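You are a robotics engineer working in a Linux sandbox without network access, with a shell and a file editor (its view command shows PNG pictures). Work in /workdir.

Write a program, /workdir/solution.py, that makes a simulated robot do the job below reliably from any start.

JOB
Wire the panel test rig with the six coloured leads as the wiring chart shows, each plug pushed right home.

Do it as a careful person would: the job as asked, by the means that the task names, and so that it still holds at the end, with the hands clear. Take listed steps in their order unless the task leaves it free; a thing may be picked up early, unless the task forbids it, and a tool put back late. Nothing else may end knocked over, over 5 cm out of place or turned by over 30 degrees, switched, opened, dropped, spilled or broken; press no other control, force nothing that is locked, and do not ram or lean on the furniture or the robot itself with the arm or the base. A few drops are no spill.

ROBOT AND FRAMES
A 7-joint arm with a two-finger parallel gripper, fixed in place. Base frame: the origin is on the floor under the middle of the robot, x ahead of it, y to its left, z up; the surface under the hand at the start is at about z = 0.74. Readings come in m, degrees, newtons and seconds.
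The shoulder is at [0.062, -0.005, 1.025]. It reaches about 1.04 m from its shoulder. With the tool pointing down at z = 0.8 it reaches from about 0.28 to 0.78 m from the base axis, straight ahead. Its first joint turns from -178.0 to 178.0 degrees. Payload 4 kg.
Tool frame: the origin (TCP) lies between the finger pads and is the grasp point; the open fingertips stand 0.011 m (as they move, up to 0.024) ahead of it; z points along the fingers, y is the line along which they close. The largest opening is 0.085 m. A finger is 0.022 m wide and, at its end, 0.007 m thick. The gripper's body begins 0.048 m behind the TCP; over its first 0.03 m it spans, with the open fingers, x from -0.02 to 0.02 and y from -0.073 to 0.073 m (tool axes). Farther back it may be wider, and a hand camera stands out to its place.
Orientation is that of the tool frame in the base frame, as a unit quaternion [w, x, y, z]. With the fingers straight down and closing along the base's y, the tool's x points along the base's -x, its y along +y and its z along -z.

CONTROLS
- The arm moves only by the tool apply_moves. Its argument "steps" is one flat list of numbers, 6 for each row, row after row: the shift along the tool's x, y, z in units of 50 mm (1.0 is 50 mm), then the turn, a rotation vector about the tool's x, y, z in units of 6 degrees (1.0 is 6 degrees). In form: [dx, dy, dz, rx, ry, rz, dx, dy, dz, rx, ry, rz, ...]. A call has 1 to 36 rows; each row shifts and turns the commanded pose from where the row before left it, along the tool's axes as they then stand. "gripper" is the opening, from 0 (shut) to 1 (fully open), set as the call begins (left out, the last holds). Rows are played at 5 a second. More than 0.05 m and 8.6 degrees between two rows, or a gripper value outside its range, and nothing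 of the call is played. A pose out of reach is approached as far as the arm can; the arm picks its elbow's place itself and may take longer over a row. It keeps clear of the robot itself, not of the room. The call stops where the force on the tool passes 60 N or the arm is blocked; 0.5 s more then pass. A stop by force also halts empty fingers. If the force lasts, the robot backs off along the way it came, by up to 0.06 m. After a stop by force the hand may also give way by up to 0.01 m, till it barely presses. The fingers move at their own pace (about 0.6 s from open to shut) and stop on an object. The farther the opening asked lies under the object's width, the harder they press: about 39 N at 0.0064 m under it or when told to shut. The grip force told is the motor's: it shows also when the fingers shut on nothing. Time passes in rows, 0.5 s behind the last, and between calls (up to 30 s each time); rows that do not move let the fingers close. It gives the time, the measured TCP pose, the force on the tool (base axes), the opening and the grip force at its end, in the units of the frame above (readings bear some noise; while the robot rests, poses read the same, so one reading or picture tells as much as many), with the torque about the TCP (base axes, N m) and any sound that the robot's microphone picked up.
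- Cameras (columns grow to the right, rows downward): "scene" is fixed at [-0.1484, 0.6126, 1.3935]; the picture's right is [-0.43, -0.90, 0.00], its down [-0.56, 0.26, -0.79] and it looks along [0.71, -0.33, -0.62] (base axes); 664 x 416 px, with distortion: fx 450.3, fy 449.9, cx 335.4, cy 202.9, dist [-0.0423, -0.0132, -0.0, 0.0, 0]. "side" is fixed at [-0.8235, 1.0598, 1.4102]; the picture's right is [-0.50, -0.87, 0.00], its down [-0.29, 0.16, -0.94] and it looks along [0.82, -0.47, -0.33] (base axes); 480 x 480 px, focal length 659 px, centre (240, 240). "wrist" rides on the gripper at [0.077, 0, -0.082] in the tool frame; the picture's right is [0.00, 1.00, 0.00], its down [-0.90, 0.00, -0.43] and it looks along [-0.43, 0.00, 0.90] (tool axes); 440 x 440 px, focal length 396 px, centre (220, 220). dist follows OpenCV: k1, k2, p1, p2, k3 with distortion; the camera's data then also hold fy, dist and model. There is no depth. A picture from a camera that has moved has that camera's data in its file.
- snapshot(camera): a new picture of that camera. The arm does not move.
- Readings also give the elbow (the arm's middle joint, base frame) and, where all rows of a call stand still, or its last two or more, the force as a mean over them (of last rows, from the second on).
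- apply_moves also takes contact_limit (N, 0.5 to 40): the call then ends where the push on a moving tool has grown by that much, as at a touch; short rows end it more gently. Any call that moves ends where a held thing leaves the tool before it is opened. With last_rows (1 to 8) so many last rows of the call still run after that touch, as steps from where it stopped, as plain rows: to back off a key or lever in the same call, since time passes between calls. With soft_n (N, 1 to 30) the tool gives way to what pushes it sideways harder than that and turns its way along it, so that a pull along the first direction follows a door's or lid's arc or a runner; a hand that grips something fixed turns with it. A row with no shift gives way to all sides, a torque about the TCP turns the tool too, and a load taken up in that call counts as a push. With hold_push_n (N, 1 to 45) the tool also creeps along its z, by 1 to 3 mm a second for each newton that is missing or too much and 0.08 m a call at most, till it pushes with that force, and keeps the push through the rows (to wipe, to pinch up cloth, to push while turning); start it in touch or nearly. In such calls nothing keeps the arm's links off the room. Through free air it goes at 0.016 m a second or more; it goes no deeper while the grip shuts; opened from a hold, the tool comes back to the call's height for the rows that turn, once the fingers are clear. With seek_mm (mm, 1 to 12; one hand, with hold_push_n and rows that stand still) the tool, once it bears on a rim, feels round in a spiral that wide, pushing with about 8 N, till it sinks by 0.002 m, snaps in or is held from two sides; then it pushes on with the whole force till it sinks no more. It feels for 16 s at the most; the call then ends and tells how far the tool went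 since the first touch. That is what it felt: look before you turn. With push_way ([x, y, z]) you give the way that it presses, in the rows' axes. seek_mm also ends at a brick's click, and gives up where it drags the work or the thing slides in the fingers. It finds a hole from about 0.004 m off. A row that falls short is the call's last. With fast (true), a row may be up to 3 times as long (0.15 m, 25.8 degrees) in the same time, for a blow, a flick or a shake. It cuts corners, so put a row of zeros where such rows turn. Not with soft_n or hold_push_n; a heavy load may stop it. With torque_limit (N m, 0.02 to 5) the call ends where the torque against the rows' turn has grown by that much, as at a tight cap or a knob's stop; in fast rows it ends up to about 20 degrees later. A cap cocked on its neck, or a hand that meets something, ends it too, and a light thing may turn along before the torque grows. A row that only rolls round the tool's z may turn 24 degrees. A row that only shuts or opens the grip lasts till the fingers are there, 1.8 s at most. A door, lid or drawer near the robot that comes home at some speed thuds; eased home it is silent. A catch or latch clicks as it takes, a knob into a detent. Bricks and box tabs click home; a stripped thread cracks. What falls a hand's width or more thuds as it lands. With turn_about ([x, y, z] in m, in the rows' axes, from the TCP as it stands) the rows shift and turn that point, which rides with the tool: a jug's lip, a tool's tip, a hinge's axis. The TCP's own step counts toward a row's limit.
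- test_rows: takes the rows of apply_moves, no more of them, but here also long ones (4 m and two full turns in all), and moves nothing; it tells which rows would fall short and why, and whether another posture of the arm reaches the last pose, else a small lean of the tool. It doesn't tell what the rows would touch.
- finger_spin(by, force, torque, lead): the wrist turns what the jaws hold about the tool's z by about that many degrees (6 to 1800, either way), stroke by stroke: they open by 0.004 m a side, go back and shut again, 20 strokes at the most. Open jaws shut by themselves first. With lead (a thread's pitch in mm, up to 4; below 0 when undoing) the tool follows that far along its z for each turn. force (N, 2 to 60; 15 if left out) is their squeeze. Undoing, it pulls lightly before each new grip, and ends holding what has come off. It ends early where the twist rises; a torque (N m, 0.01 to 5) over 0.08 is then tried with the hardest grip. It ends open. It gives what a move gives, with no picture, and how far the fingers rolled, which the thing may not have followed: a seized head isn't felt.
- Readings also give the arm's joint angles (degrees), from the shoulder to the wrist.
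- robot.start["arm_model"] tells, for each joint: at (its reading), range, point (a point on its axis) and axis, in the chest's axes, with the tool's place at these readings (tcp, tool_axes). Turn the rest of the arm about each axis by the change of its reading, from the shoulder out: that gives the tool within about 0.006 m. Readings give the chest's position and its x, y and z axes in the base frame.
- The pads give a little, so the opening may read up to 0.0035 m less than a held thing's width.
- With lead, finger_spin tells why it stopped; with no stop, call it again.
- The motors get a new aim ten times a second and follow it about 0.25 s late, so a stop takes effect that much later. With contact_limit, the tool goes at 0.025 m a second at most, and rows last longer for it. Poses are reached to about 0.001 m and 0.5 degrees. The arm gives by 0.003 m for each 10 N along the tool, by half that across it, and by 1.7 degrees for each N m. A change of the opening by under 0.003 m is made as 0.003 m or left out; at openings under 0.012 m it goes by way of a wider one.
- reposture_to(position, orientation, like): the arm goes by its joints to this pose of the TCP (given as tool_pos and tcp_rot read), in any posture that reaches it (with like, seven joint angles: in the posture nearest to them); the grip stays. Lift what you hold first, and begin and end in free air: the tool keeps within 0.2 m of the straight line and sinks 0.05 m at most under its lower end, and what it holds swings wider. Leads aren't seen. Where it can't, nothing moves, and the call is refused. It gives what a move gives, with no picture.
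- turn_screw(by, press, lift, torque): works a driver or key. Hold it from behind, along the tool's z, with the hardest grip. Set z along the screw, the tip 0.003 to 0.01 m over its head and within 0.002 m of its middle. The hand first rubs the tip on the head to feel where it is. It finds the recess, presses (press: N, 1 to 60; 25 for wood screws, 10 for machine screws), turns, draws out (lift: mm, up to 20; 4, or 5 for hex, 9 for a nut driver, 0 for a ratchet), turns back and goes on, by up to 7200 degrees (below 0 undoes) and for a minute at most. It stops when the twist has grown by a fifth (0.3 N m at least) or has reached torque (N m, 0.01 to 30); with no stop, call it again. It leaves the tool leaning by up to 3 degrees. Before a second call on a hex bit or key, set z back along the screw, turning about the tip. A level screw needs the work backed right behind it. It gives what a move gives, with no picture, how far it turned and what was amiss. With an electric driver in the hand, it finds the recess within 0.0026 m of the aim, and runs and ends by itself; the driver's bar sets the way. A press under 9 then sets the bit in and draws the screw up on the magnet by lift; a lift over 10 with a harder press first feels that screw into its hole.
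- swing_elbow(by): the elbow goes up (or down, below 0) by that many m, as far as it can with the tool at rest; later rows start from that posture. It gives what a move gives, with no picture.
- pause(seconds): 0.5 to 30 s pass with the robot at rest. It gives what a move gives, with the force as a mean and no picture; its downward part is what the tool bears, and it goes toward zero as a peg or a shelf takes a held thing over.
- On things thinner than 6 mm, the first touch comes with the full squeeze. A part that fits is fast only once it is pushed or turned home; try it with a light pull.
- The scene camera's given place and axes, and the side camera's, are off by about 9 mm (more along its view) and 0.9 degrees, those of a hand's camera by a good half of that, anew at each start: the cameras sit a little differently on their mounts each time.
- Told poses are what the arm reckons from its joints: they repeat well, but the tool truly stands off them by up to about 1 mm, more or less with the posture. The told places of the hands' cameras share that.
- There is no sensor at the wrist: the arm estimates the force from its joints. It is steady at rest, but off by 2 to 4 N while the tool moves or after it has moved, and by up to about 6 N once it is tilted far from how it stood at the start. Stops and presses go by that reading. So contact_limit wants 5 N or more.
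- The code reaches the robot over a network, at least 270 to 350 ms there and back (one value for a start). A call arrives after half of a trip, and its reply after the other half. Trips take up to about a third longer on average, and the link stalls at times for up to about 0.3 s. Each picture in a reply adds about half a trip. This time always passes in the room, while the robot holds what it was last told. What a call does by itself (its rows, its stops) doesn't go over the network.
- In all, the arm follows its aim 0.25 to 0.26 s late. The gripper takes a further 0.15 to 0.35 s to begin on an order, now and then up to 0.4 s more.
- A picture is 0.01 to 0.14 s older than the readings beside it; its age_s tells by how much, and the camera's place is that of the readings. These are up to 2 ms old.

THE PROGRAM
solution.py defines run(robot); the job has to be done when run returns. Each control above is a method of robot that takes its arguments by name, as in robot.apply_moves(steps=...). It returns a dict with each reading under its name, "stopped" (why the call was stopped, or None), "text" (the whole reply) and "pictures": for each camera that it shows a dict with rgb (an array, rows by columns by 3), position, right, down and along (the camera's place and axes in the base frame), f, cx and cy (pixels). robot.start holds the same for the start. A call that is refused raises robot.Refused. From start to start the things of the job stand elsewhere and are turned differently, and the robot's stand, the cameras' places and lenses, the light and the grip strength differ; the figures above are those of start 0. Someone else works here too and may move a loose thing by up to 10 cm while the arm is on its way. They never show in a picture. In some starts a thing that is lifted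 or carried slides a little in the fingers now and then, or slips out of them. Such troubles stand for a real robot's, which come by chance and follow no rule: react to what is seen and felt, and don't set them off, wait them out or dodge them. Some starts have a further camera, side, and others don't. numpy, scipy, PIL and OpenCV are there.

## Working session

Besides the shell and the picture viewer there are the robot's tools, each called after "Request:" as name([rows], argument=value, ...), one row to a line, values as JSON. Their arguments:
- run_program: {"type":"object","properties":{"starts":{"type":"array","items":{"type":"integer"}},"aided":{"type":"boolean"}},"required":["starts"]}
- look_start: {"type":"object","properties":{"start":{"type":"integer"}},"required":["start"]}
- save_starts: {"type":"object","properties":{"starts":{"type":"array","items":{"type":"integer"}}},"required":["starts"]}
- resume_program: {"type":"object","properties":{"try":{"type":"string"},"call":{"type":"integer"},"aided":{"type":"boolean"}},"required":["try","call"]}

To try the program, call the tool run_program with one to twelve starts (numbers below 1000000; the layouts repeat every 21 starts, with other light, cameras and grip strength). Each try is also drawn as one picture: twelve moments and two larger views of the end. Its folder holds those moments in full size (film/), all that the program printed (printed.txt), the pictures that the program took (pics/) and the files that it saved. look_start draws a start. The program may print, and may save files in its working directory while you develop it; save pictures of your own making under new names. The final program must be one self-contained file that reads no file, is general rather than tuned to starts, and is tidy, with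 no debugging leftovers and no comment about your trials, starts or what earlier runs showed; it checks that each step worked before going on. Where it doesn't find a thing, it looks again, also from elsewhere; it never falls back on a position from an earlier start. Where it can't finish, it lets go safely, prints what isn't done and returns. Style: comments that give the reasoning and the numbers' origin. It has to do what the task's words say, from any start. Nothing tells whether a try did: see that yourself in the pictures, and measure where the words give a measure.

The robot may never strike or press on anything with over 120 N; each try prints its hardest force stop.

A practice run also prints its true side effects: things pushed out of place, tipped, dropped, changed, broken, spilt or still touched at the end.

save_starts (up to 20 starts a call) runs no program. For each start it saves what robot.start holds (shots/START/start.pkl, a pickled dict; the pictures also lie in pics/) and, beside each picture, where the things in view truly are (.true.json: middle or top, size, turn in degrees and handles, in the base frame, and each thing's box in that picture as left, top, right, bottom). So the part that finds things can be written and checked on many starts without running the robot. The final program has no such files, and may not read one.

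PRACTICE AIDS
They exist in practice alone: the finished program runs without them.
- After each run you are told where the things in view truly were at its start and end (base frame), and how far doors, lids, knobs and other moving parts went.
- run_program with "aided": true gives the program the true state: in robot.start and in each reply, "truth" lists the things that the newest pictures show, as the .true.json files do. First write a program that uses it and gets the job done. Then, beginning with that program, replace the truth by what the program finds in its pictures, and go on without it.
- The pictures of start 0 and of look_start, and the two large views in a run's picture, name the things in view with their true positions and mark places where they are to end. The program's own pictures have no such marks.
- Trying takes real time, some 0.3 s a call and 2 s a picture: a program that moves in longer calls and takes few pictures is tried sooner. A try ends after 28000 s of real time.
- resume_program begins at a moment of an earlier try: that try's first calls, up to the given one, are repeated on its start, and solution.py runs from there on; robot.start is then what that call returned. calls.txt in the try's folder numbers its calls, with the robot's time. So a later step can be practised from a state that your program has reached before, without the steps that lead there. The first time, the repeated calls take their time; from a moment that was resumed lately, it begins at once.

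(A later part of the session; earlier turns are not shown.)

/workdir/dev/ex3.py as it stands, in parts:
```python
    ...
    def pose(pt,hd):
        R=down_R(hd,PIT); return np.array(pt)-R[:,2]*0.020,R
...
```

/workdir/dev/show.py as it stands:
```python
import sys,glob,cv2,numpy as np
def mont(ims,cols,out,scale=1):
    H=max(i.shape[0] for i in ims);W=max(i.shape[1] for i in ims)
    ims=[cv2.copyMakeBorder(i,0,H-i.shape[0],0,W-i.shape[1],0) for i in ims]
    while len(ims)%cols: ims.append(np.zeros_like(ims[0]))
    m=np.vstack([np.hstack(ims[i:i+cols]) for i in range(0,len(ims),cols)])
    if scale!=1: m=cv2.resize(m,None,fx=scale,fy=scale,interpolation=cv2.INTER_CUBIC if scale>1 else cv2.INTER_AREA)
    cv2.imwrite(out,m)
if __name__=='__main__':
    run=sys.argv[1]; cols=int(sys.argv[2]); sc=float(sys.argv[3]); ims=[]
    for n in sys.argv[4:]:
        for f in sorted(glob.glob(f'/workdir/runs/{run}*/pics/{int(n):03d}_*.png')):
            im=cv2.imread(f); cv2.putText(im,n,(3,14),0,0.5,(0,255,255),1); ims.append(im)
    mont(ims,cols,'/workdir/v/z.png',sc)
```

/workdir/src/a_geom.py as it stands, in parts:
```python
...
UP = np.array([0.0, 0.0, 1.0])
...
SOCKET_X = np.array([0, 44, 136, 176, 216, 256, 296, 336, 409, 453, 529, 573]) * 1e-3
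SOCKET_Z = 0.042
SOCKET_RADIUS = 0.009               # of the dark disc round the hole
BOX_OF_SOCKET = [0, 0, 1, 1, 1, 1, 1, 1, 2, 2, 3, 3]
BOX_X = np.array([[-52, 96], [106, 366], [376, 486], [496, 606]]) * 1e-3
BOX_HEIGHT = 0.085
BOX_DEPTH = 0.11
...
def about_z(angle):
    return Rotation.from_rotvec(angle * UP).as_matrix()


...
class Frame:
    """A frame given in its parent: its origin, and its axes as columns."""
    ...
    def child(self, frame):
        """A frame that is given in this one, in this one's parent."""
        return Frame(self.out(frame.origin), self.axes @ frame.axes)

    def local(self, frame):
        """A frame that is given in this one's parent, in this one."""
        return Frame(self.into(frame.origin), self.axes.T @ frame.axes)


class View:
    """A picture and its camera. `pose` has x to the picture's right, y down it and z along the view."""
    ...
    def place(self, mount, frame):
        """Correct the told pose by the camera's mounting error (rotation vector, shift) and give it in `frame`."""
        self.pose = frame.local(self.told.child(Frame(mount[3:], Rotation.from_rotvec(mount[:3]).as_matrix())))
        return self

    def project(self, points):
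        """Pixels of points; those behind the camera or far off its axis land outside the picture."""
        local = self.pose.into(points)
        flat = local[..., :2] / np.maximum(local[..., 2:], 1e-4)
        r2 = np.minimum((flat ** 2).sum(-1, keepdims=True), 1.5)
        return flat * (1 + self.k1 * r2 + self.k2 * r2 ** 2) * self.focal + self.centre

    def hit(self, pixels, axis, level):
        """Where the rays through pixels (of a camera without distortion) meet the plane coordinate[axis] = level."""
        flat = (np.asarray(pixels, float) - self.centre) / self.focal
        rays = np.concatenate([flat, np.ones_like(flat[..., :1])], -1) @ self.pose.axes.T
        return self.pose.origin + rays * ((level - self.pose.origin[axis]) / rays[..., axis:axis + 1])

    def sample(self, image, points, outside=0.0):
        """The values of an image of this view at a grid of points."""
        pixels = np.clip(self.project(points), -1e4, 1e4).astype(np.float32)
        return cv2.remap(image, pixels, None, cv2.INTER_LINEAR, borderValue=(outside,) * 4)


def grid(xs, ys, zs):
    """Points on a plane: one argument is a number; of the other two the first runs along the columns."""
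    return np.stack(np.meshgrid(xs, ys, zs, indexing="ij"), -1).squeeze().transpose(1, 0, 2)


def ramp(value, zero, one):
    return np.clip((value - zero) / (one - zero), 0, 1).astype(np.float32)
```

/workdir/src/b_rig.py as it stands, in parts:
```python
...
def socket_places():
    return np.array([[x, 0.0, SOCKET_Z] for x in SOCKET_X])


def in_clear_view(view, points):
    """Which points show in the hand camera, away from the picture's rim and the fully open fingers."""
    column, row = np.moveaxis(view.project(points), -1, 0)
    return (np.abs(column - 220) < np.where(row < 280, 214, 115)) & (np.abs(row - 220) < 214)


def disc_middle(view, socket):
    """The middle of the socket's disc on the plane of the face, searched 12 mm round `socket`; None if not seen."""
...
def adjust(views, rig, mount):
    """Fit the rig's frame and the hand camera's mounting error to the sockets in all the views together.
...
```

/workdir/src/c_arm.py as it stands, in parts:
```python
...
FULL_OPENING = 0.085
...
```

```bash
cd /workdir; head -12 runs/008_start4/printed.txt | cut -c1-220;  head -5 runs/008_start27/printed.txt | cut -c1-220; cat > dev/lib.py <<'E'
import sys,pickle,glob,time; sys.path.insert(0,'/workdir/dev')
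from show import mont
for _f in sorted(glob.glob('/workdir/src/*.py')): exec(compile(open(_f).read(),_f,'exec'))
np.set_printoptions(suppress=True,precision=4,linewidth=200)
def load(run): return pickle.load(open(glob.glob(f'/workdir/runs/{run}/log.pkl')[0],'rb'))
def V(e,ref=None):
    ref=ref or e
    return View(e['pic']).place(ref['mount'],Frame(*ref['frame']))
def bgr(x): return np.clip(x,0,255).astype(np.uint8)[:,:,::-1].copy()
E
cat > dev/t_ba.py <<'E'
exec(open('/workdir/dev/lib.py').read())
for run in sys.argv[1:]:
    log=load(run); rig=Frame(*log[-1]['frame']); mount=log[-1]['mount']
    views=[V(e,log[-1]) for e in log[:9]]
    S=[]
    for v in views:
        m=[(k,disc_middle(v,s)) for k,s in enumerate(socket_places()) if in_clear_view(v,s)]; m=[(k,x) for k,x in m if x is not None]
        S.append((v,[k for k,_ in m],v.project([x for _,x in m])))
        print(' ',[(k,*np.round((x-socket_places()[k])[[0,2]]*1e3,1).tolist()) for k,x in m])
    def res(x):
        out=[]
        for v,w,px in S:
            v.focal=np.array([396.,396])*(1+x[10]); v.k1=x[11]
            out.append(v.place(x[:6],rig.child(Frame(x[6:9],about_z(x[9])))).project(socket_places()[w])-px)
        return np.r_[np.vstack(out).ravel(),x[10:]*W]
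    for W in (1e5,np.array([1,1e5]),1):
        f=least_squares(res,np.r_[mount,np.zeros(6)],x_scale=1e-3)
        print(np.degrees(f.x[:3]),f.x[3:9]*1e3,f.x[10:],np.std(f.fun),'z',rig.origin[2]+f.x[8])
E
python3 dev/t_ba.py 008_start27 008_start4 008_start2; python3 - <<'E'
exec(open('/workdir/dev/lib.py').read())
ims=[]
for r in ('008_start27','008_start2'):
    log=load(r); ims+=[bgr(log[i]['pic']['rgb']) for i in (9,12,13)]
mont(ims,3,'v/z.png')
E
```

```text
   [   0.0 #0] <module>/run/run/__init__ p[ 460.1  -10.8 1054.8] F[0. 0. 0.] w85.2 q[125, -43, 80, 91, 43, 95, 136] 
   [   1.4 #0] turn_wrist_over/go p[ 389.6   -8.8 1124.9] F[-0.3  0.5 -2. ] w85.2 q[114, -37, 67, 91, 34, 102, 136] 
   [  14.1 #0] run/run/find_rig/turn_wrist_over p[ 344.6  167.  1124.7] F[-1.   0.  -2.3] w85.2 q[-16, 5, -51, 88, -175, -88, -4] 
   [  16.0 #0] find_rig/go p[ 129.3 -193.9  265. ] F[-1.5  0.9 -1.9] w85.2 q[-11, 11, -61, 111, -166, -45, -7] 
   [  19.8 #1] find_rig/go p[ 428.6 -193.3  265.6] F[-1.7  1.7 -3.3] w85.2 q[-37, 38, -67, 87, -149, -61, 17] 
   [  22.2 #2] measure_rig/go p[502.6 -60.7 140.7] F[-1.   0.1 -1.9] w85.2 q[-15, 48, -41, 83, -136, -37, -19] 
   [  25.2 #3] measure_rig/go p[429.8 -41.7 144.3] F[-0.1  0.3 -1.9] w85.2 q[-11, 53, -50, 73, -140, -56, 5] 
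   [  27.7 #4] measure_rig/go p[352.  -56.5 153.5] F[-1.3  0.8 -2.1] w85.2 q[-17, 55, -63, 81, -139, -55, 29] 
   [  31.1 #5] measure_rig/go p[269.3 -99.6 138. ] F[-0.9  0.2 -1.9] w85.2 q[1, 29, -25, 120, -133, 0, -23] 
   [  33.5 #6] measure_rig/go p[168.1 -55.8 153.6] F[-0.4  0.8 -1.8] w85.2 q[39, 31, -9, 98, -153, -36, -52] 
   [  36.1 #7] measure_rig/go p[159.7 -26.8 138.9] F[-0.6  0.3 -2.2] w85.2 q[25, 41, -27, 83, -156, -50, -14] 
   [  39.2 #8] measure_rig/go p[ 45.2 -56.5 135.6] F[-1.8 -0.2 -2.9] w85.2 q[32, 33, -26, 106, -146, -20, -22] 
   [   0.0 #0] <module>/run/run/__init__ p[ 458.5  -39.  1109. ] F[0. 0. 0.] w85.1 q[-137, -37, -82, 80, -38, 102, -132] 
   [   1.2 #0] turn_wrist_over/go p[ 388.4  -32.6 1124.9] F[ 1.1  0.8 -0.3] w85.1 q[-123, -32, -70, 88, -31, 101, -130] 
   [  21.1 #0] run/run/find_rig/turn_wrist_over p[ 422.8  169.2 1124.8] F[-0.3  0.8 -1.2] w85.1 q[-8, 16, -46, 77, -167, -90, -12] 
   [  23.0 #0] find_rig/go p[ 128.8 -194.2  265.5] F[-0.7  0.1 -0.4] w85.1 q[0, 13, -50, 107, -161, -47, -22] 
   [  26.7 #1] find_rig/go p[ 429.7 -192.2  265.6] F[-0.6  0.5 -1. ] w85.1 q[-41, 31, -61, 91, -155, -56, 12] 
  [(0, -0.9, -0.1), (1, -0.9, 0.0), (2, -0.1, 0.0), (3, 0.0, -0.0), (4, 0.0, -0.0), (5, 0.0, -0.0), (6, 0.0, -0.0), (7, 0.1, 0.0)]
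  [(5, -0.0, 0.1), (6, 0.0, 0.1), (7, 0.0, 0.1), (8, -0.0, 0.1), (9, 0.0, 0.1), (10, 0.0, 0.2), (11, 0.0, 0.2)]
  [(9, 0.3, -0.0), (10, 0.4, -0.0), (11, 0.4, -0.0)]
  [(7, 0.3, 0.1), (8, 0.2, 0.1), (9, 0.3, 0.0), (10, 0.3, 0.0)]
  [(5, 0.1, -0.0), (6, 0.1, -0.1), (7, 0.1, -0.0), (8, 0.1, -0.1)]
  [(3, 0.4, -0.1), (4, 0.4, 0.0), (5, 0.3, 0.0), (6, 0.3, 0.0), (7, 0.4, 0.1)]
  [(2, -0.3, -0.1), (3, -0.2, -0.0), (4, -0.2, -0.2), (5, -0.3, -0.1)]
  [(2, -0.4, 0.1), (3, -0.3, 0.0), (4, -0.3, -0.0), (5, -0.3, -0.0)]
  [(0, -1.4, -0.1), (1, -1.4, -0.2)]
[ 0.5496 -0.1626 -0.2651] [  2.5433   5.8457 -10.2529  -0.0262  -0.2531  -0.0494] [0. 0.] 0.4709034344101475 z 0.7389499235037278
[ 0.5406 -0.1687 -0.2643] [  2.5606   5.8757 -11.0351  -0.0094  -0.2155   0.0013] [ 0.0029 -0.    ] 0.46768923135077894 z 0.7390006100246062
[ 0.5375 -0.1665 -0.2626] [  2.5454   5.9095 -11.0678  -0.0008  -0.1943   0.052 ] [ 0.0038 -0.0068] 0.4667148870985535 z 0.7390512942921748
  [(0, -0.8, 0.3), (1, -0.7, 0.2), (2, 0.1, 0.1), (3, 0.2, 0.2), (4, 0.1, 0.2), (5, 0.1, 0.1), (6, 0.1, 0.0)]
  [(5, 0.1, -0.1), (6, 0.1, -0.1), (7, 0.1, -0.1), (8, 0.1, -0.2), (9, 0.1, -0.3), (10, 0.1, -0.3), (11, 0.1, -0.3)]
  [(9, -0.1, -0.1), (10, -0.1, -0.1), (11, -0.1, -0.1)]
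  [(7, 0.3, -0.0), (8, 0.2, -0.0), (9, 0.2, -0.1), (10, 0.1, -0.2)]
  [(5, 0.2, 0.1), (6, 0.3, 0.1), (7, 0.2, 0.1), (8, 0.0, 0.2)]
  [(3, -0.0, -0.0), (4, -0.1, 0.0), (5, -0.2, 0.0), (6, -0.3, 0.0), (7, -0.3, -0.0)]
  [(2, 0.1, 0.1), (3, 0.2, 0.2), (4, 0.1, 0.1), (5, 0.0, 0.1)]
  [(2, 0.0, 0.1), (3, 0.1, 0.1), (4, 0.1, 0.0)]
  [(0, -0.8, -0.3), (1, -0.8, -0.2)]
[-0.4595  0.1204 -0.4496] [-5.0465 -3.2808  9.4247 -0.0034 -0.1289 -0.1788] [ 0. -0.] 0.319499969136519 z 0.7382535302383151
[-0.4645  0.118  -0.4497] [-5.0359 -3.2664  8.8903 -0.0055 -0.1023 -0.1512] [ 0.0022 -0.    ] 0.3165461992085437 z 0.7382810661722596
[-0.4658  0.1176 -0.4491] [-5.0355 -3.2434  8.9171 -0.0035 -0.0884 -0.125 ] [ 0.0028 -0.0052] 0.31569394785694826 z 0.738307316283941
  [(0, -1.2, -0.2), (1, -1.1, -0.2), (2, -0.2, -0.1), (3, -0.1, -0.1), (4, -0.1, -0.1), (5, -0.1, -0.1), (6, -0.1, -0.0)]
  [(3, 0.2, 0.1), (4, 0.2, 0.1), (5, 0.2, 0.1), (6, 0.2, 0.2), (7, 0.2, 0.2), (8, 0.2, 0.2), (9, 0.1, 0.3)]
  [(9, 0.0, -0.1), (10, -0.0, -0.1), (11, -0.0, -0.1)]
  [(7, 0.0, -0.0), (8, 0.1, -0.0), (9, 0.1, 0.0), (10, 0.2, 0.0)]
  [(5, 0.2, -0.1), (6, 0.2, -0.0), (7, 0.2, -0.1), (8, 0.1, -0.1)]
  [(3, 0.3, 0.0), (4, 0.3, 0.1), (5, 0.1, 0.1), (6, 0.2, 0.0), (7, 0.1, 0.0)]
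  [(2, -0.0, -0.1), (3, 0.1, -0.1), (4, 0.1, -0.1), (5, 0.0, -0.0)]
  [(2, -0.2, 0.1), (3, -0.1, 0.2), (4, -0.2, 0.2)]
  [(0, -1.0, -0.1), (1, -1.0, -0.1)]
[ 0.0482 -0.1161 -0.0733] [-0.3134  2.8296 -0.7233 -0.0115 -0.1548 -0.0269] [-0. -0.] 0.3626187033699735 z 0.7381885107814689
[ 0.0559 -0.1156 -0.0737] [-0.3113  2.8338 -0.4082 -0.0174 -0.1737 -0.0496] [-0.0012 -0.    ] 0.36177951067418523 z 0.7381658156730336
[ 0.0553 -0.1154 -0.0736] [-0.3126  2.8363 -0.4198 -0.0165 -0.1716 -0.0447] [-0.0011 -0.0005] 0.361767945583009 z 0.7381706775958041
```

View /workdir/v/z.png

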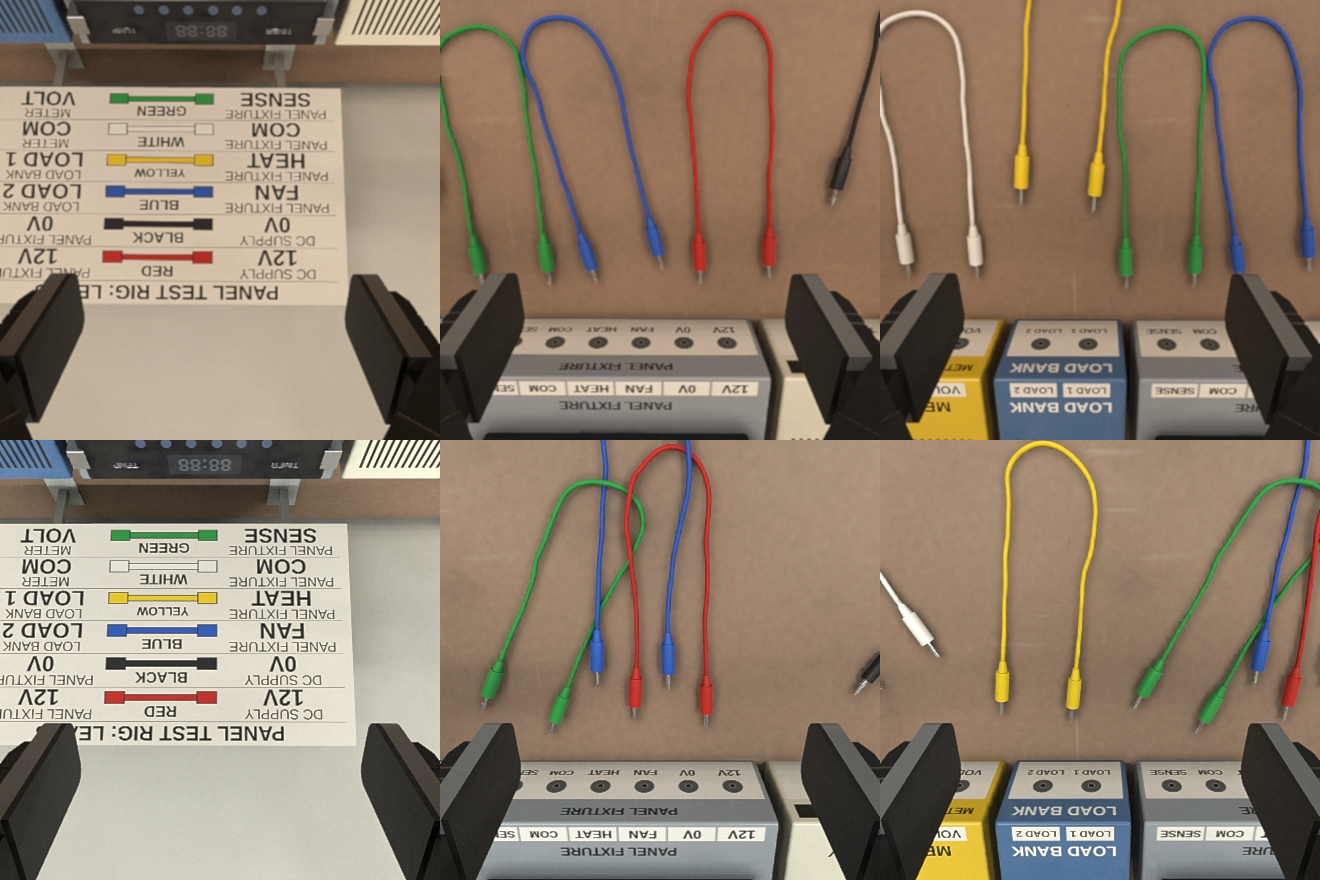

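```bash
cd /workdir; sed -i 's/^SOCKET_X = .*/SOCKET_X = np.array([0, 44, 137, 177, 217, 257, 297, 337, 410, 454, 530, 574]) * 1e-3/; s/^SOCKET_Z = 0.042/SOCKET_Z = 0.041/' src/a_geom.py; cat >> dev/lib.py <<'E'
def recal(log):
    views=[V(e,log[-1]) for e in log[:9]]; rig=Frame(*log[-1]['frame']); mount=log[-1]['mount']
    for _ in range(2): rig,mount,seen,mis=adjust(views,rig,mount)
    for e in log: e['frame']=(rig.origin,rig.axes); e['mount']=mount
    return views
E
cat > dev/t_chart0.py <<'E'
exec(open('/workdir/dev/lib.py').read())
for run in ('008_start27','008_start4','008_start2'):
    log=load(run); recal(log); out=[]
    for name,f in dict(red=lambda r,g,b:r-g>0.7,blue=lambda r,g,b:b-r>0.7,yellow=lambda r,g,b:g-b>0.9,green=lambda r,g,b:g-r>0.5).items():
        A=np.zeros((3,3));B=np.zeros(3)
        for e in log[9:11]:
            v=V(e); r,g,b=np.log(v.rgb+8).transpose(2,0,1); m=f(r,g,b); m[:70]=0
            lab,n=ndimage.label(m); k=np.bincount(lab.ravel())[1:].argmax()+1
            y,x=np.nonzero(lab==k); d=v.hit([x.mean(),y.mean()],2,0)-v.pose.origin; d/=np.linalg.norm(d)
            P=np.eye(3)-np.outer(d,d); A+=P; B+=P@v.pose.origin
        out.append(np.linalg.solve(A,B))
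    out=np.array(out); print(out*1e3, np.degrees(np.arctan2(*(out[0]-out[3])[1:])), np.linalg.norm(out[0]-out[3])/5)
E
python3 dev/t_chart0.py
```

```text
[[286.6924 232.0748 294.549 ]
 [287.4221 199.3025 227.8883]
 [286.6448 199.4265 188.1654]
 [286.8089 187.791  112.8074]] 13.69404745521514 0.03741181408748373
[[286.6771 220.4405 297.4766]
 [285.8678 202.8277 226.2108]
 [286.4466 209.3917 182.775 ]
 [286.121  187.4993 112.9597]] 10.122203909035113 0.037487028338416814
[[287.0539 220.7445 297.8009]
 [286.8812 204.587  226.1289]
 [287.0138 197.2857 189.9032]
 [286.6257 182.5443 117.2435]] 11.945812857171777 0.03691093175722178
```

```bash
cd /workdir; cat > dev/t_chart1.py <<'E'
exec(open('/workdir/dev/lib.py').read())
ims=[]
t=np.radians(12); CH=Frame([0.287,0.202,0.2075],np.array([[1,0,0],[0,np.cos(t),np.sin(t)],[0,-np.sin(t),np.cos(t)]]))
def gr(im,st):
    for x in range(0,im.shape[1],st): im[::6,x]=(255,0,255)
    for y in range(0,im.shape[0],st): im[y,::6]=(255,0,255)
    return im
for run in ('008_start27','008_start2'):
    log=load(run); recal(log); 
    for e,x0 in zip(log[9:11],(-0.22,-0.06)):
        v=V(e); ims.append(gr(bgr(v.sample(v.rgb,CH.out(grid(x0+np.arange(560)*5e-4,0,0.16-np.arange(600)*5e-4)))),40))
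v=V(log[0]); a=gr(bgr(v.sample(v.rgb,grid(-0.06+np.arange(1120)*4e-4,0,0.1-np.arange(250)*4e-4))),25)
v=V(log[1]); b=gr(bgr(v.sample(v.rgb,grid(0.2+np.arange(1120)*4e-4,0,0.1-np.arange(250)*4e-4))),25)
cv2.imwrite('v/z.png',np.vstack([np.hstack([ims[0],ims[3]]),a,b]))
E
python3 dev/t_chart1.py
```

```text
(no output)
```

View /workdir/v/z.png

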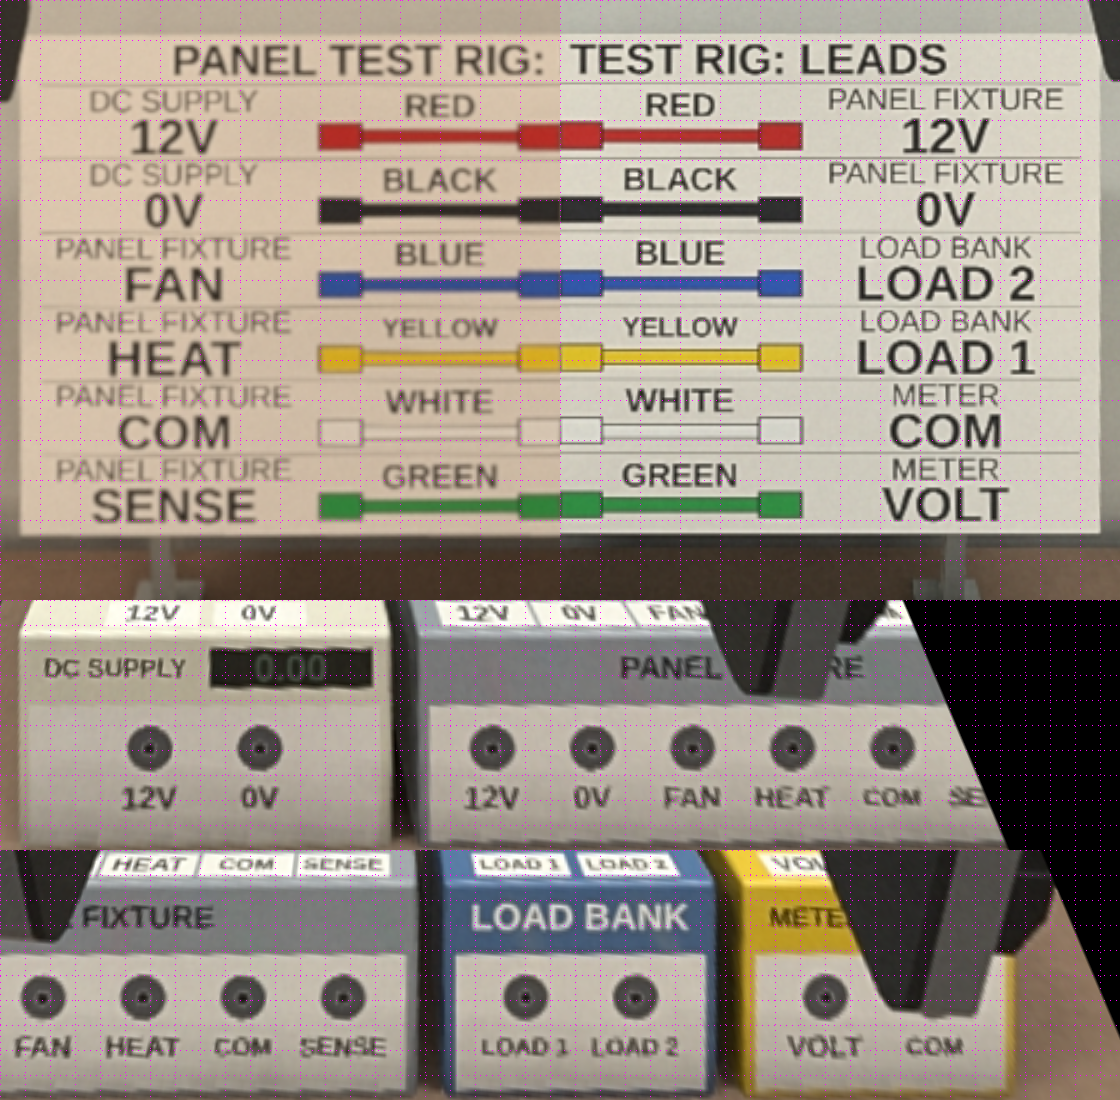

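```bash
cd /workdir; cat > src/d_chart.py <<'E'
# ---------------------------------------------------------------------------------------- reading the chart

# The chart's board in the rig's frame (x to the right, z up the board), and its print, from rectified pictures.
CHART = Frame([0.287, 0.202, 0.2075], Rotation.from_euler("x", -12, degrees=True).as_matrix())
CHART_ROWS = 0.118 - 0.037 * np.arange(6)       # the rule above each row
CHART_COLUMNS = (-0.133, 0.133)
NAME_X = [(-0.047, 0.020), (0.17, 0.305), (0.383, 0.481), (0.503, 0.545)]      # the instruments' printed names
INK = {"red": (0.8, 0.2, 0.2), "black": (0.2, 0.2, 0.2), "blue": (0.25, 0.4, 0.8),      # as shares of the paper's
       "yellow": (1.0, 0.85, 0.2), "white": (1.0, 1.0, 1.0), "green": (0.2, 0.65, 0.3)}


def word(view, frame, left, right, bottom, top):
    """The word in a window on the plane y = 0 of `frame`: its ink cut tight and set to one size, and its shape."""
    cell = 0.00025
    grey = view.sample(view.rgb.mean(2), frame.out(grid(np.arange(left, right, cell), 0, np.arange(top, bottom, -cell))))
    if grey.mean() > np.median(grey):
        grey = -grey                                                        # pale print on a dark ground
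    ink = np.percentile(grey, 90, axis=1, keepdims=True) - grey             # line by line, so that rules drop out
    ink = ramp(ink / max(np.percentile(ink, 97), 1e-3), 0.15, 1.0)
    across, down = ink.mean(0), ink.mean(1)
    columns, rows = np.flatnonzero(across > 0.2 * across.max()), np.flatnonzero(down > 0.4 * down.max())
    if len(columns) < 8 or len(rows) < 8:
        return np.zeros(96 * 24), 0.0
    ink = ink[rows[0]:rows[-1] + 1, columns[0]:columns[-1] + 1]
    print_ = cv2.GaussianBlur(cv2.resize(ink, (96, 24), interpolation=cv2.INTER_AREA), (0, 0), 1.2).ravel()
    print_ -= print_.mean()
    return print_ / np.linalg.norm(print_), np.log(ink.shape[1] / ink.shape[0])


def label(views, left, right, bottom, top):
    """A word on the instruments' faces, from the nearest view that shows all of it."""
    corners = np.array([[x, 0, z] for x in (left, right) for z in (bottom, top)])
    view = min(views, key=lambda v: np.linalg.norm(v.pose.origin - corners.mean(0))
               + np.sum(~in_clear_view(v, corners)))
    return word(view, Frame(np.zeros(3), np.eye(3)), left, right, bottom, top)


def likeness(one, other):
    return float(one[0] @ other[0]) - 0.5 * abs(one[1] - other[1])


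def aligned_chart(view, column):
    """The chart's frame, slid along the board till the gaps between the lines of print are blank."""
    heights = np.arange(0.14, -0.13, -0.0005)
    lines = view.sample(view.rgb.mean(2), CHART.out(grid(column + np.arange(-0.03, 0.03, 0.0005), 0, heights)))
    inked = lines.std(1)

    def fit(slide):
        def at(depth):
            return np.interp(depth - CHART_ROWS - slide, -heights, inked).sum()
        return at(0.008) + at(0.021) + at(0.032) - 1.5 * (at(0.0005) + at(0.016))

    return CHART.child(Frame(max(np.arange(-0.008, 0.008, 0.00025), key=fit) * UP, np.eye(3)))


def read_chart(rig_views, column_views):
    """{colour: its two sockets, left one first}, and by how much this reading beats the next best.

    Each cell of the chart names an instrument and a socket in the type that is printed on the instruments,
    so the words are compared as pictures; each socket is named exactly once.
    """
    names = [label(rig_views, left, right, 0.0645, 0.0815) for left, right in NAME_X]
    labels = [label(rig_views, x - 0.0205, x + 0.0205, 0.013, 0.029) for x in SOCKET_X]
    scores, inks = [], 0
    for view, column in zip(column_views, CHART_COLUMNS):
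        chart = aligned_chart(view, column)
        for rule in CHART_ROWS:
            name = word(view, chart, column - 0.066, column + 0.066, rule - 0.016, rule - 0.001)
            socket = word(view, chart, column - 0.066, column + 0.066, rule - 0.037, rule - 0.016)
            scores.append([likeness(socket, labels[k]) + likeness(name, names[box])
                           for k, box in enumerate(BOX_OF_SOCKET)])
        # The colour of the drawn plug next to this column, against the bare paper above it.
        drawn, paper = (view.sample(view.rgb, chart.out(grid(np.sign(column) * np.linspace(0.046, 0.054, 9), 0,
                                                             CHART_ROWS - depth))).mean(1) for depth in (0.026, 0.009))
        inks = inks + drawn / paper / 2
    scores = np.array(scores)
    cells, sockets = linear_sum_assignment(-scores)
    chosen = scores[:, sockets]
    swaps = np.diag(chosen)[:, None] + np.diag(chosen)[None] - chosen - chosen.T
    margin = swaps[~np.eye(len(cells), dtype=bool)].min() if np.diag(chosen).min() > 0.5 else 0.0
    _, colours = linear_sum_assignment(np.linalg.norm(inks[:, None] - np.array(list(INK.values()))[None], axis=2))
    return {list(INK)[c]: sorted(map(int, sockets[row::len(CHART_ROWS)])) for row, c in enumerate(colours)}, margin


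E
cat > dev/t_chart2.py <<'E'
exec(open('/workdir/dev/lib.py').read())
exec(open('src/d_chart.py').read().replace("    _, colours =","    print(np.round(np.diag(chosen),2),np.round(np.sort(swaps[np.triu_indices(12,1)])[:3],2))\n    _, colours ="))
for run in sys.argv[1:]:
    log=load(run); views=recal(log)
    print(read_chart(views,[V(log[9]),V(log[10])]))
E
python3 dev/t_chart2.py 008_start27 008_start4 008_start2
cat > dev/t_col.py <<'E'
exec(open('/workdir/dev/lib.py').read())
import json; from mont import L
D={}
for s in range(40):
    im=L(s)['pictures']['wrist']['rgb'].astype(np.float32); t=json.load(open(f'shots/{s}/pics/000_wrist.true.json'))
    tb=[];pl=[]
    for th in t['things']:
        if 'plug' in th['name'] and 'box' in th:
            l,tp,r,b=th['box']; x,y=(l+r)//2,(tp+b)//2
            if max(r-l,b-tp)<30 or y>280 or min(l,tp)<5 or r>435: continue
            pl.append((th['name'][:-5],np.median(im[y-3:y+2,x-3:x+2].reshape(-1,3),0))); tb.append(np.median(im[max(0,y-30):y+30,max(0,x-30):x+30].reshape(-1,3),0))
    for (n,c),t in zip(pl,tb): D.setdefault(n,[]).append(np.r_[c/t,c]); D.setdefault('table',[]).append(np.r_[t/t[1],t])
for n,v in D.items():
    v=np.array(v); print(n,len(v)); print(np.round(np.percentile(v,[5,50,95],axis=0),2))
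E
python3 dev/t_col.py
```

```text
[1.71 1.76 1.75 1.6  1.69 0.98 1.62 1.77 1.78 1.74 1.63 1.75] [0.31 1.23 1.3 ]
({'red': [0, 2], 'black': [1, 3], 'blue': [4, 9], 'yellow': [5, 8], 'white': [6, 11], 'green': [7, 10]}, np.float64(0.31201261281967163))
[1.74 1.78 1.29 1.28 1.2  1.09 0.98 1.28 1.77 1.75 1.44 1.86] [0.39 1.26 1.42]
({'red': [0, 2], 'black': [1, 3], 'blue': [4, 9], 'yellow': [5, 8], 'white': [6, 11], 'green': [7, 10]}, np.float64(0.387139705500295))
[1.78 1.81 1.81 1.84 1.7  1.73 1.88 1.84 1.8  1.8  1.83 1.95] [0.48 1.33 1.45]
({'red': [0, 2], 'black': [1, 3], 'blue': [4, 9], 'yellow': [5, 8], 'white': [6, 11], 'green': [7, 10]}, np.float64(0.4789825081825252))
red 31
[[  1.33   0.44   0.47 128.5   36.5   32.  ]
 [  1.38   0.49   0.54 162.    49.    45.  ]
 [  1.44   0.61   0.68 210.5   72.    64.5 ]]
table 129
[[  1.12   1.     0.77  93.    76.2   61.4 ]
 [  1.21   1.     0.84 113.    93.    77.  ]
 [  1.27   1.     0.89 147.   121.6  106.8 ]]
blue 35
[[  0.34   0.72   1.73  34.    58.7  114.4 ]
 [  0.43   0.84   1.89  46.    77.   150.  ]
 [  0.56   0.98   1.99  77.2  111.3  202.7 ]]
yellow 31
[[  1.67   1.73   0.43 165.5  137.    25.5 ]
 [  1.72   1.79   0.49 192.   169.    39.  ]
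 [  1.8    1.85   0.82 244.   208.5   71.5 ]]
black 26
[[ 0.34  0.41  0.5  37.   38.   38.25]
 [ 0.4   0.48  0.57 50.   50.   49.  ]
 [ 0.52  0.62  0.73 75.75 74.75 75.  ]]
white 6
[[  1.75   2.1    2.42 178.5  174.5  163.5 ]
 [  1.77   2.13   2.46 193.5  191.   187.  ]
 [  1.8    2.16   2.53 200.25 206.5  202.  ]]
```

```bash
cd /workdir; cat > src/e_leads.py <<'E'
# ---------------------------------------------------------------------------------------- seeing the leads

# A plug, measured in rectified pictures. Its frame: origin on the body's front, which meets the socket when the
# plug is home; x toward the pin's tip; z up.
PIN = 0.017
BODY = 0.028
SLEEVE = 0.010                      # the tapered piece between body and cord
PLUG_RADIUS = 0.0056
LYING_Z = 0.0058                    # the axis of a plug that lies on the bench
PROFILE = [[(0.0, 0.0052), (-0.0005, PLUG_RADIUS), (-BODY + 0.0005, PLUG_RADIUS), (-BODY, 0.0052)],
           [(-BODY, 0.0042), (-BODY - SLEEVE, 0.0026)],
           [(-BODY - SLEEVE, 0.002), (-BODY - SLEEVE - 0.008, 0.002)]]          # convex pieces: (x, radius)
PIN_PROFILE = [(0.0, 0.002), (PIN - 0.004, 0.002), (PIN, 0.0006)]
# Hues as (log red/green, log green/blue), each colour first divided by the bench's. That cancels light and cast.
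HUES = {"red": (1.04, -0.1), "blue": (-0.67, -0.81), "yellow": (-0.04, 1.3), "green": (-1.2, 0.66)}
GREY_HUE = np.array([-0.185, -0.16])
CELL = 0.001
BENCH_XS, BENCH_YS = np.arange(-0.25, 0.85, CELL), np.arange(-0.34, 0.04, CELL)


def plug_frame(x, y, heading, z=LYING_Z):
    return Frame([x, y, z], about_z(heading))


def heading_of(frame):
    return np.arctan2(frame.axes[1, 0], frame.axes[0, 0])


def outline(view, plug, piece):
    """The pixels of the convex outline of one piece of a plug."""
    angles = np.linspace(0, 2 * np.pi, 20, endpoint=False)
    rings = np.vstack([np.c_[np.full(20, x), radius * np.cos(angles), radius * np.sin(angles)] for x, radius in piece])
    return cv2.convexHull(view.project(plug.out(rings)).astype(np.float32))[:, 0]


def paint(mask, polygon):
    cv2.fillConvexPoly(mask, np.round(np.clip(polygon, -3000, 3000) * 16).astype(np.int32), 1, shift=4)


def plug_mask(view, plug, grow, pieces=(*PROFILE, PIN_PROFILE)):
    mask = np.zeros(view.rgb.shape[:2], np.uint8)
    for piece in pieces:
        paint(mask, outline(view, plug, [(x + end * grow, radius + grow) for x, radius in piece for end in (-1, 1)]))
    return mask


def box_mask(view, low, high, frame=None):
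    corners = np.array([[x, y, z] for x in (low[0], high[0]) for y in (low[1], high[1]) for z in (low[2], high[2])])
    mask = np.zeros(view.rgb.shape[:2], np.uint8)
    paint(mask, cv2.convexHull(view.project(corners if frame is None else frame.out(corners)).astype(np.float32))[:, 0])
    return mask


def finger_mask(view, tool, opening):
    """Where the fingers and their links show. The tips advance from 11 to 25 mm before the TCP as they shut."""
    reach = 0.011 + 0.014 * (1 - (opening / FULL_OPENING) ** 2)
    mask = 0
    for side in (-1, 1):
        for depth, thickness, front, back in ((0.012, 0.008, 0.001, -0.04), (0.012, 0.016, -0.005, -0.04),
                                              (0.021, 0.04, -0.033, -0.06)):
            ys = sorted(side * (opening / 2 + np.array([-0.0005, thickness])))
            mask = mask | box_mask(view, (-depth, ys[0], reach + back), (depth, ys[1], reach + front), tool)
    return mask


class Sight:
    """A view of the hand camera, taken apart into how much each pixel looks like each lead."""

    def __init__(self, view, tool, opening):
        self.view = view
        self.fingers = finger_mask(view, tool, opening)
        rig = box_mask(view, (BOX_X[0, 0] - 0.002, -0.002, 0), (BOX_X[-1, 1] + 0.002, BOX_DEPTH, BOX_HEIGHT))
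        self.open = ((self.fingers | rig) == 0).astype(np.float32)          # where the bench can show
        spots = grid(BENCH_XS[::5], np.arange(-0.26, 0, 0.005), 0.0)
        smooth = cv2.GaussianBlur(view.rgb, (0, 0), 0.7)
        bench = view.sample(smooth, spots)[view.sample(self.open, spots) > 0.99]
        bench = np.median(bench if len(bench) > 50 else smooth[self.open > 0], axis=0)
        logs = np.log((smooth + 4) / (bench + 4))
        self.light, hue = logs.mean(2), logs[..., :2] - logs[..., 1:]
        self.shares = {}
        for colour, pure in HUES.items():
            along = hue @ pure / np.dot(pure, pure)
            aside = np.abs(hue @ [pure[1], -pure[0]]) / np.dot(pure, pure)
            self.shares[colour] = ramp(along, 0.15, 0.65) * ramp(aside - 0.3 * along, 0.2, 0.05)
        # Shadows on the bench are dark too, but they stay brown.
        grey = ramp(np.linalg.norm(hue - GREY_HUE, axis=2), 0.40, 0.28)
        unbrown = ramp(cv2.GaussianBlur(hue, (0, 0), 1.0) @ GREY_HUE / (GREY_HUE @ GREY_HUE), 0.15, 0.45)
        self.shares["white"] = grey * unbrown * ramp(self.light, 0.05, 0.45)
        self.shares["black"] = grey * unbrown * ramp(self.light, -0.2, -0.55)


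def silhouette_fit(sight, colour, plug):
    """How well a plug at this pose fits: its colour just inside the outline less that just outside, 1 at best."""
    view, inside, outside = sight.view, [], []
    shapes = [outline(view, plug, piece) for piece in PROFILE]
    for shape in shapes[:2]:
        closed = np.vstack([shape, shape[:1]])
        lengths = np.r_[0, np.cumsum(np.linalg.norm(np.diff(closed, axis=0), axis=1))]
        steps = np.linspace(0, lengths[-1], 48 if shape is shapes[0] else 20, endpoint=False)
        points = np.c_[np.interp(steps, lengths, closed[:, 0]), np.interp(steps, lengths, closed[:, 1])]
        normals = (np.roll(points, -1, 0) - np.roll(points, 1, 0))[:, ::-1] * [1, -1]
        normals /= np.linalg.norm(normals, axis=1, keepdims=True) + 1e-9
        inside.append(points)
        outside.append(normals)
    return inside, outside


E
cat > dev/t_sh.py <<'E'
exec(open('/workdir/dev/lib.py').read())
PAL=dict(red=(255,0,0),blue=(0,80,255),yellow=(255,255,0),green=(0,255,0),white=(255,255,255),black=(255,0,255))
def sight(e):
    v=V(e); return Sight(v,Frame(*e['frame']).local(Frame(*e['told'])),e['width'])
def vis(s):
    o=sum(s.shares[c][...,None]*np.array(PAL[c]) for c in PAL); o=o*(0.35+0.65*s.open[...,None]); return bgr(o)
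if __name__=='__main__':
  ims=[]
  for run,i in (('008_start27',11),('008_start27',13),('008_start4',14),('008_start2',11)):
    log=load(run); recal(log); s=sight(log[i]); a=bgr(s.view.rgb); a[cv2.Canny(s.fingers*255,1,2)>0]=(0,255,255); ims+=[a,vis(s)]
  mont(ims,4,'v/z.png',0.85)
E
python3 dev/t_sh.py
```

```text
(no output)
```

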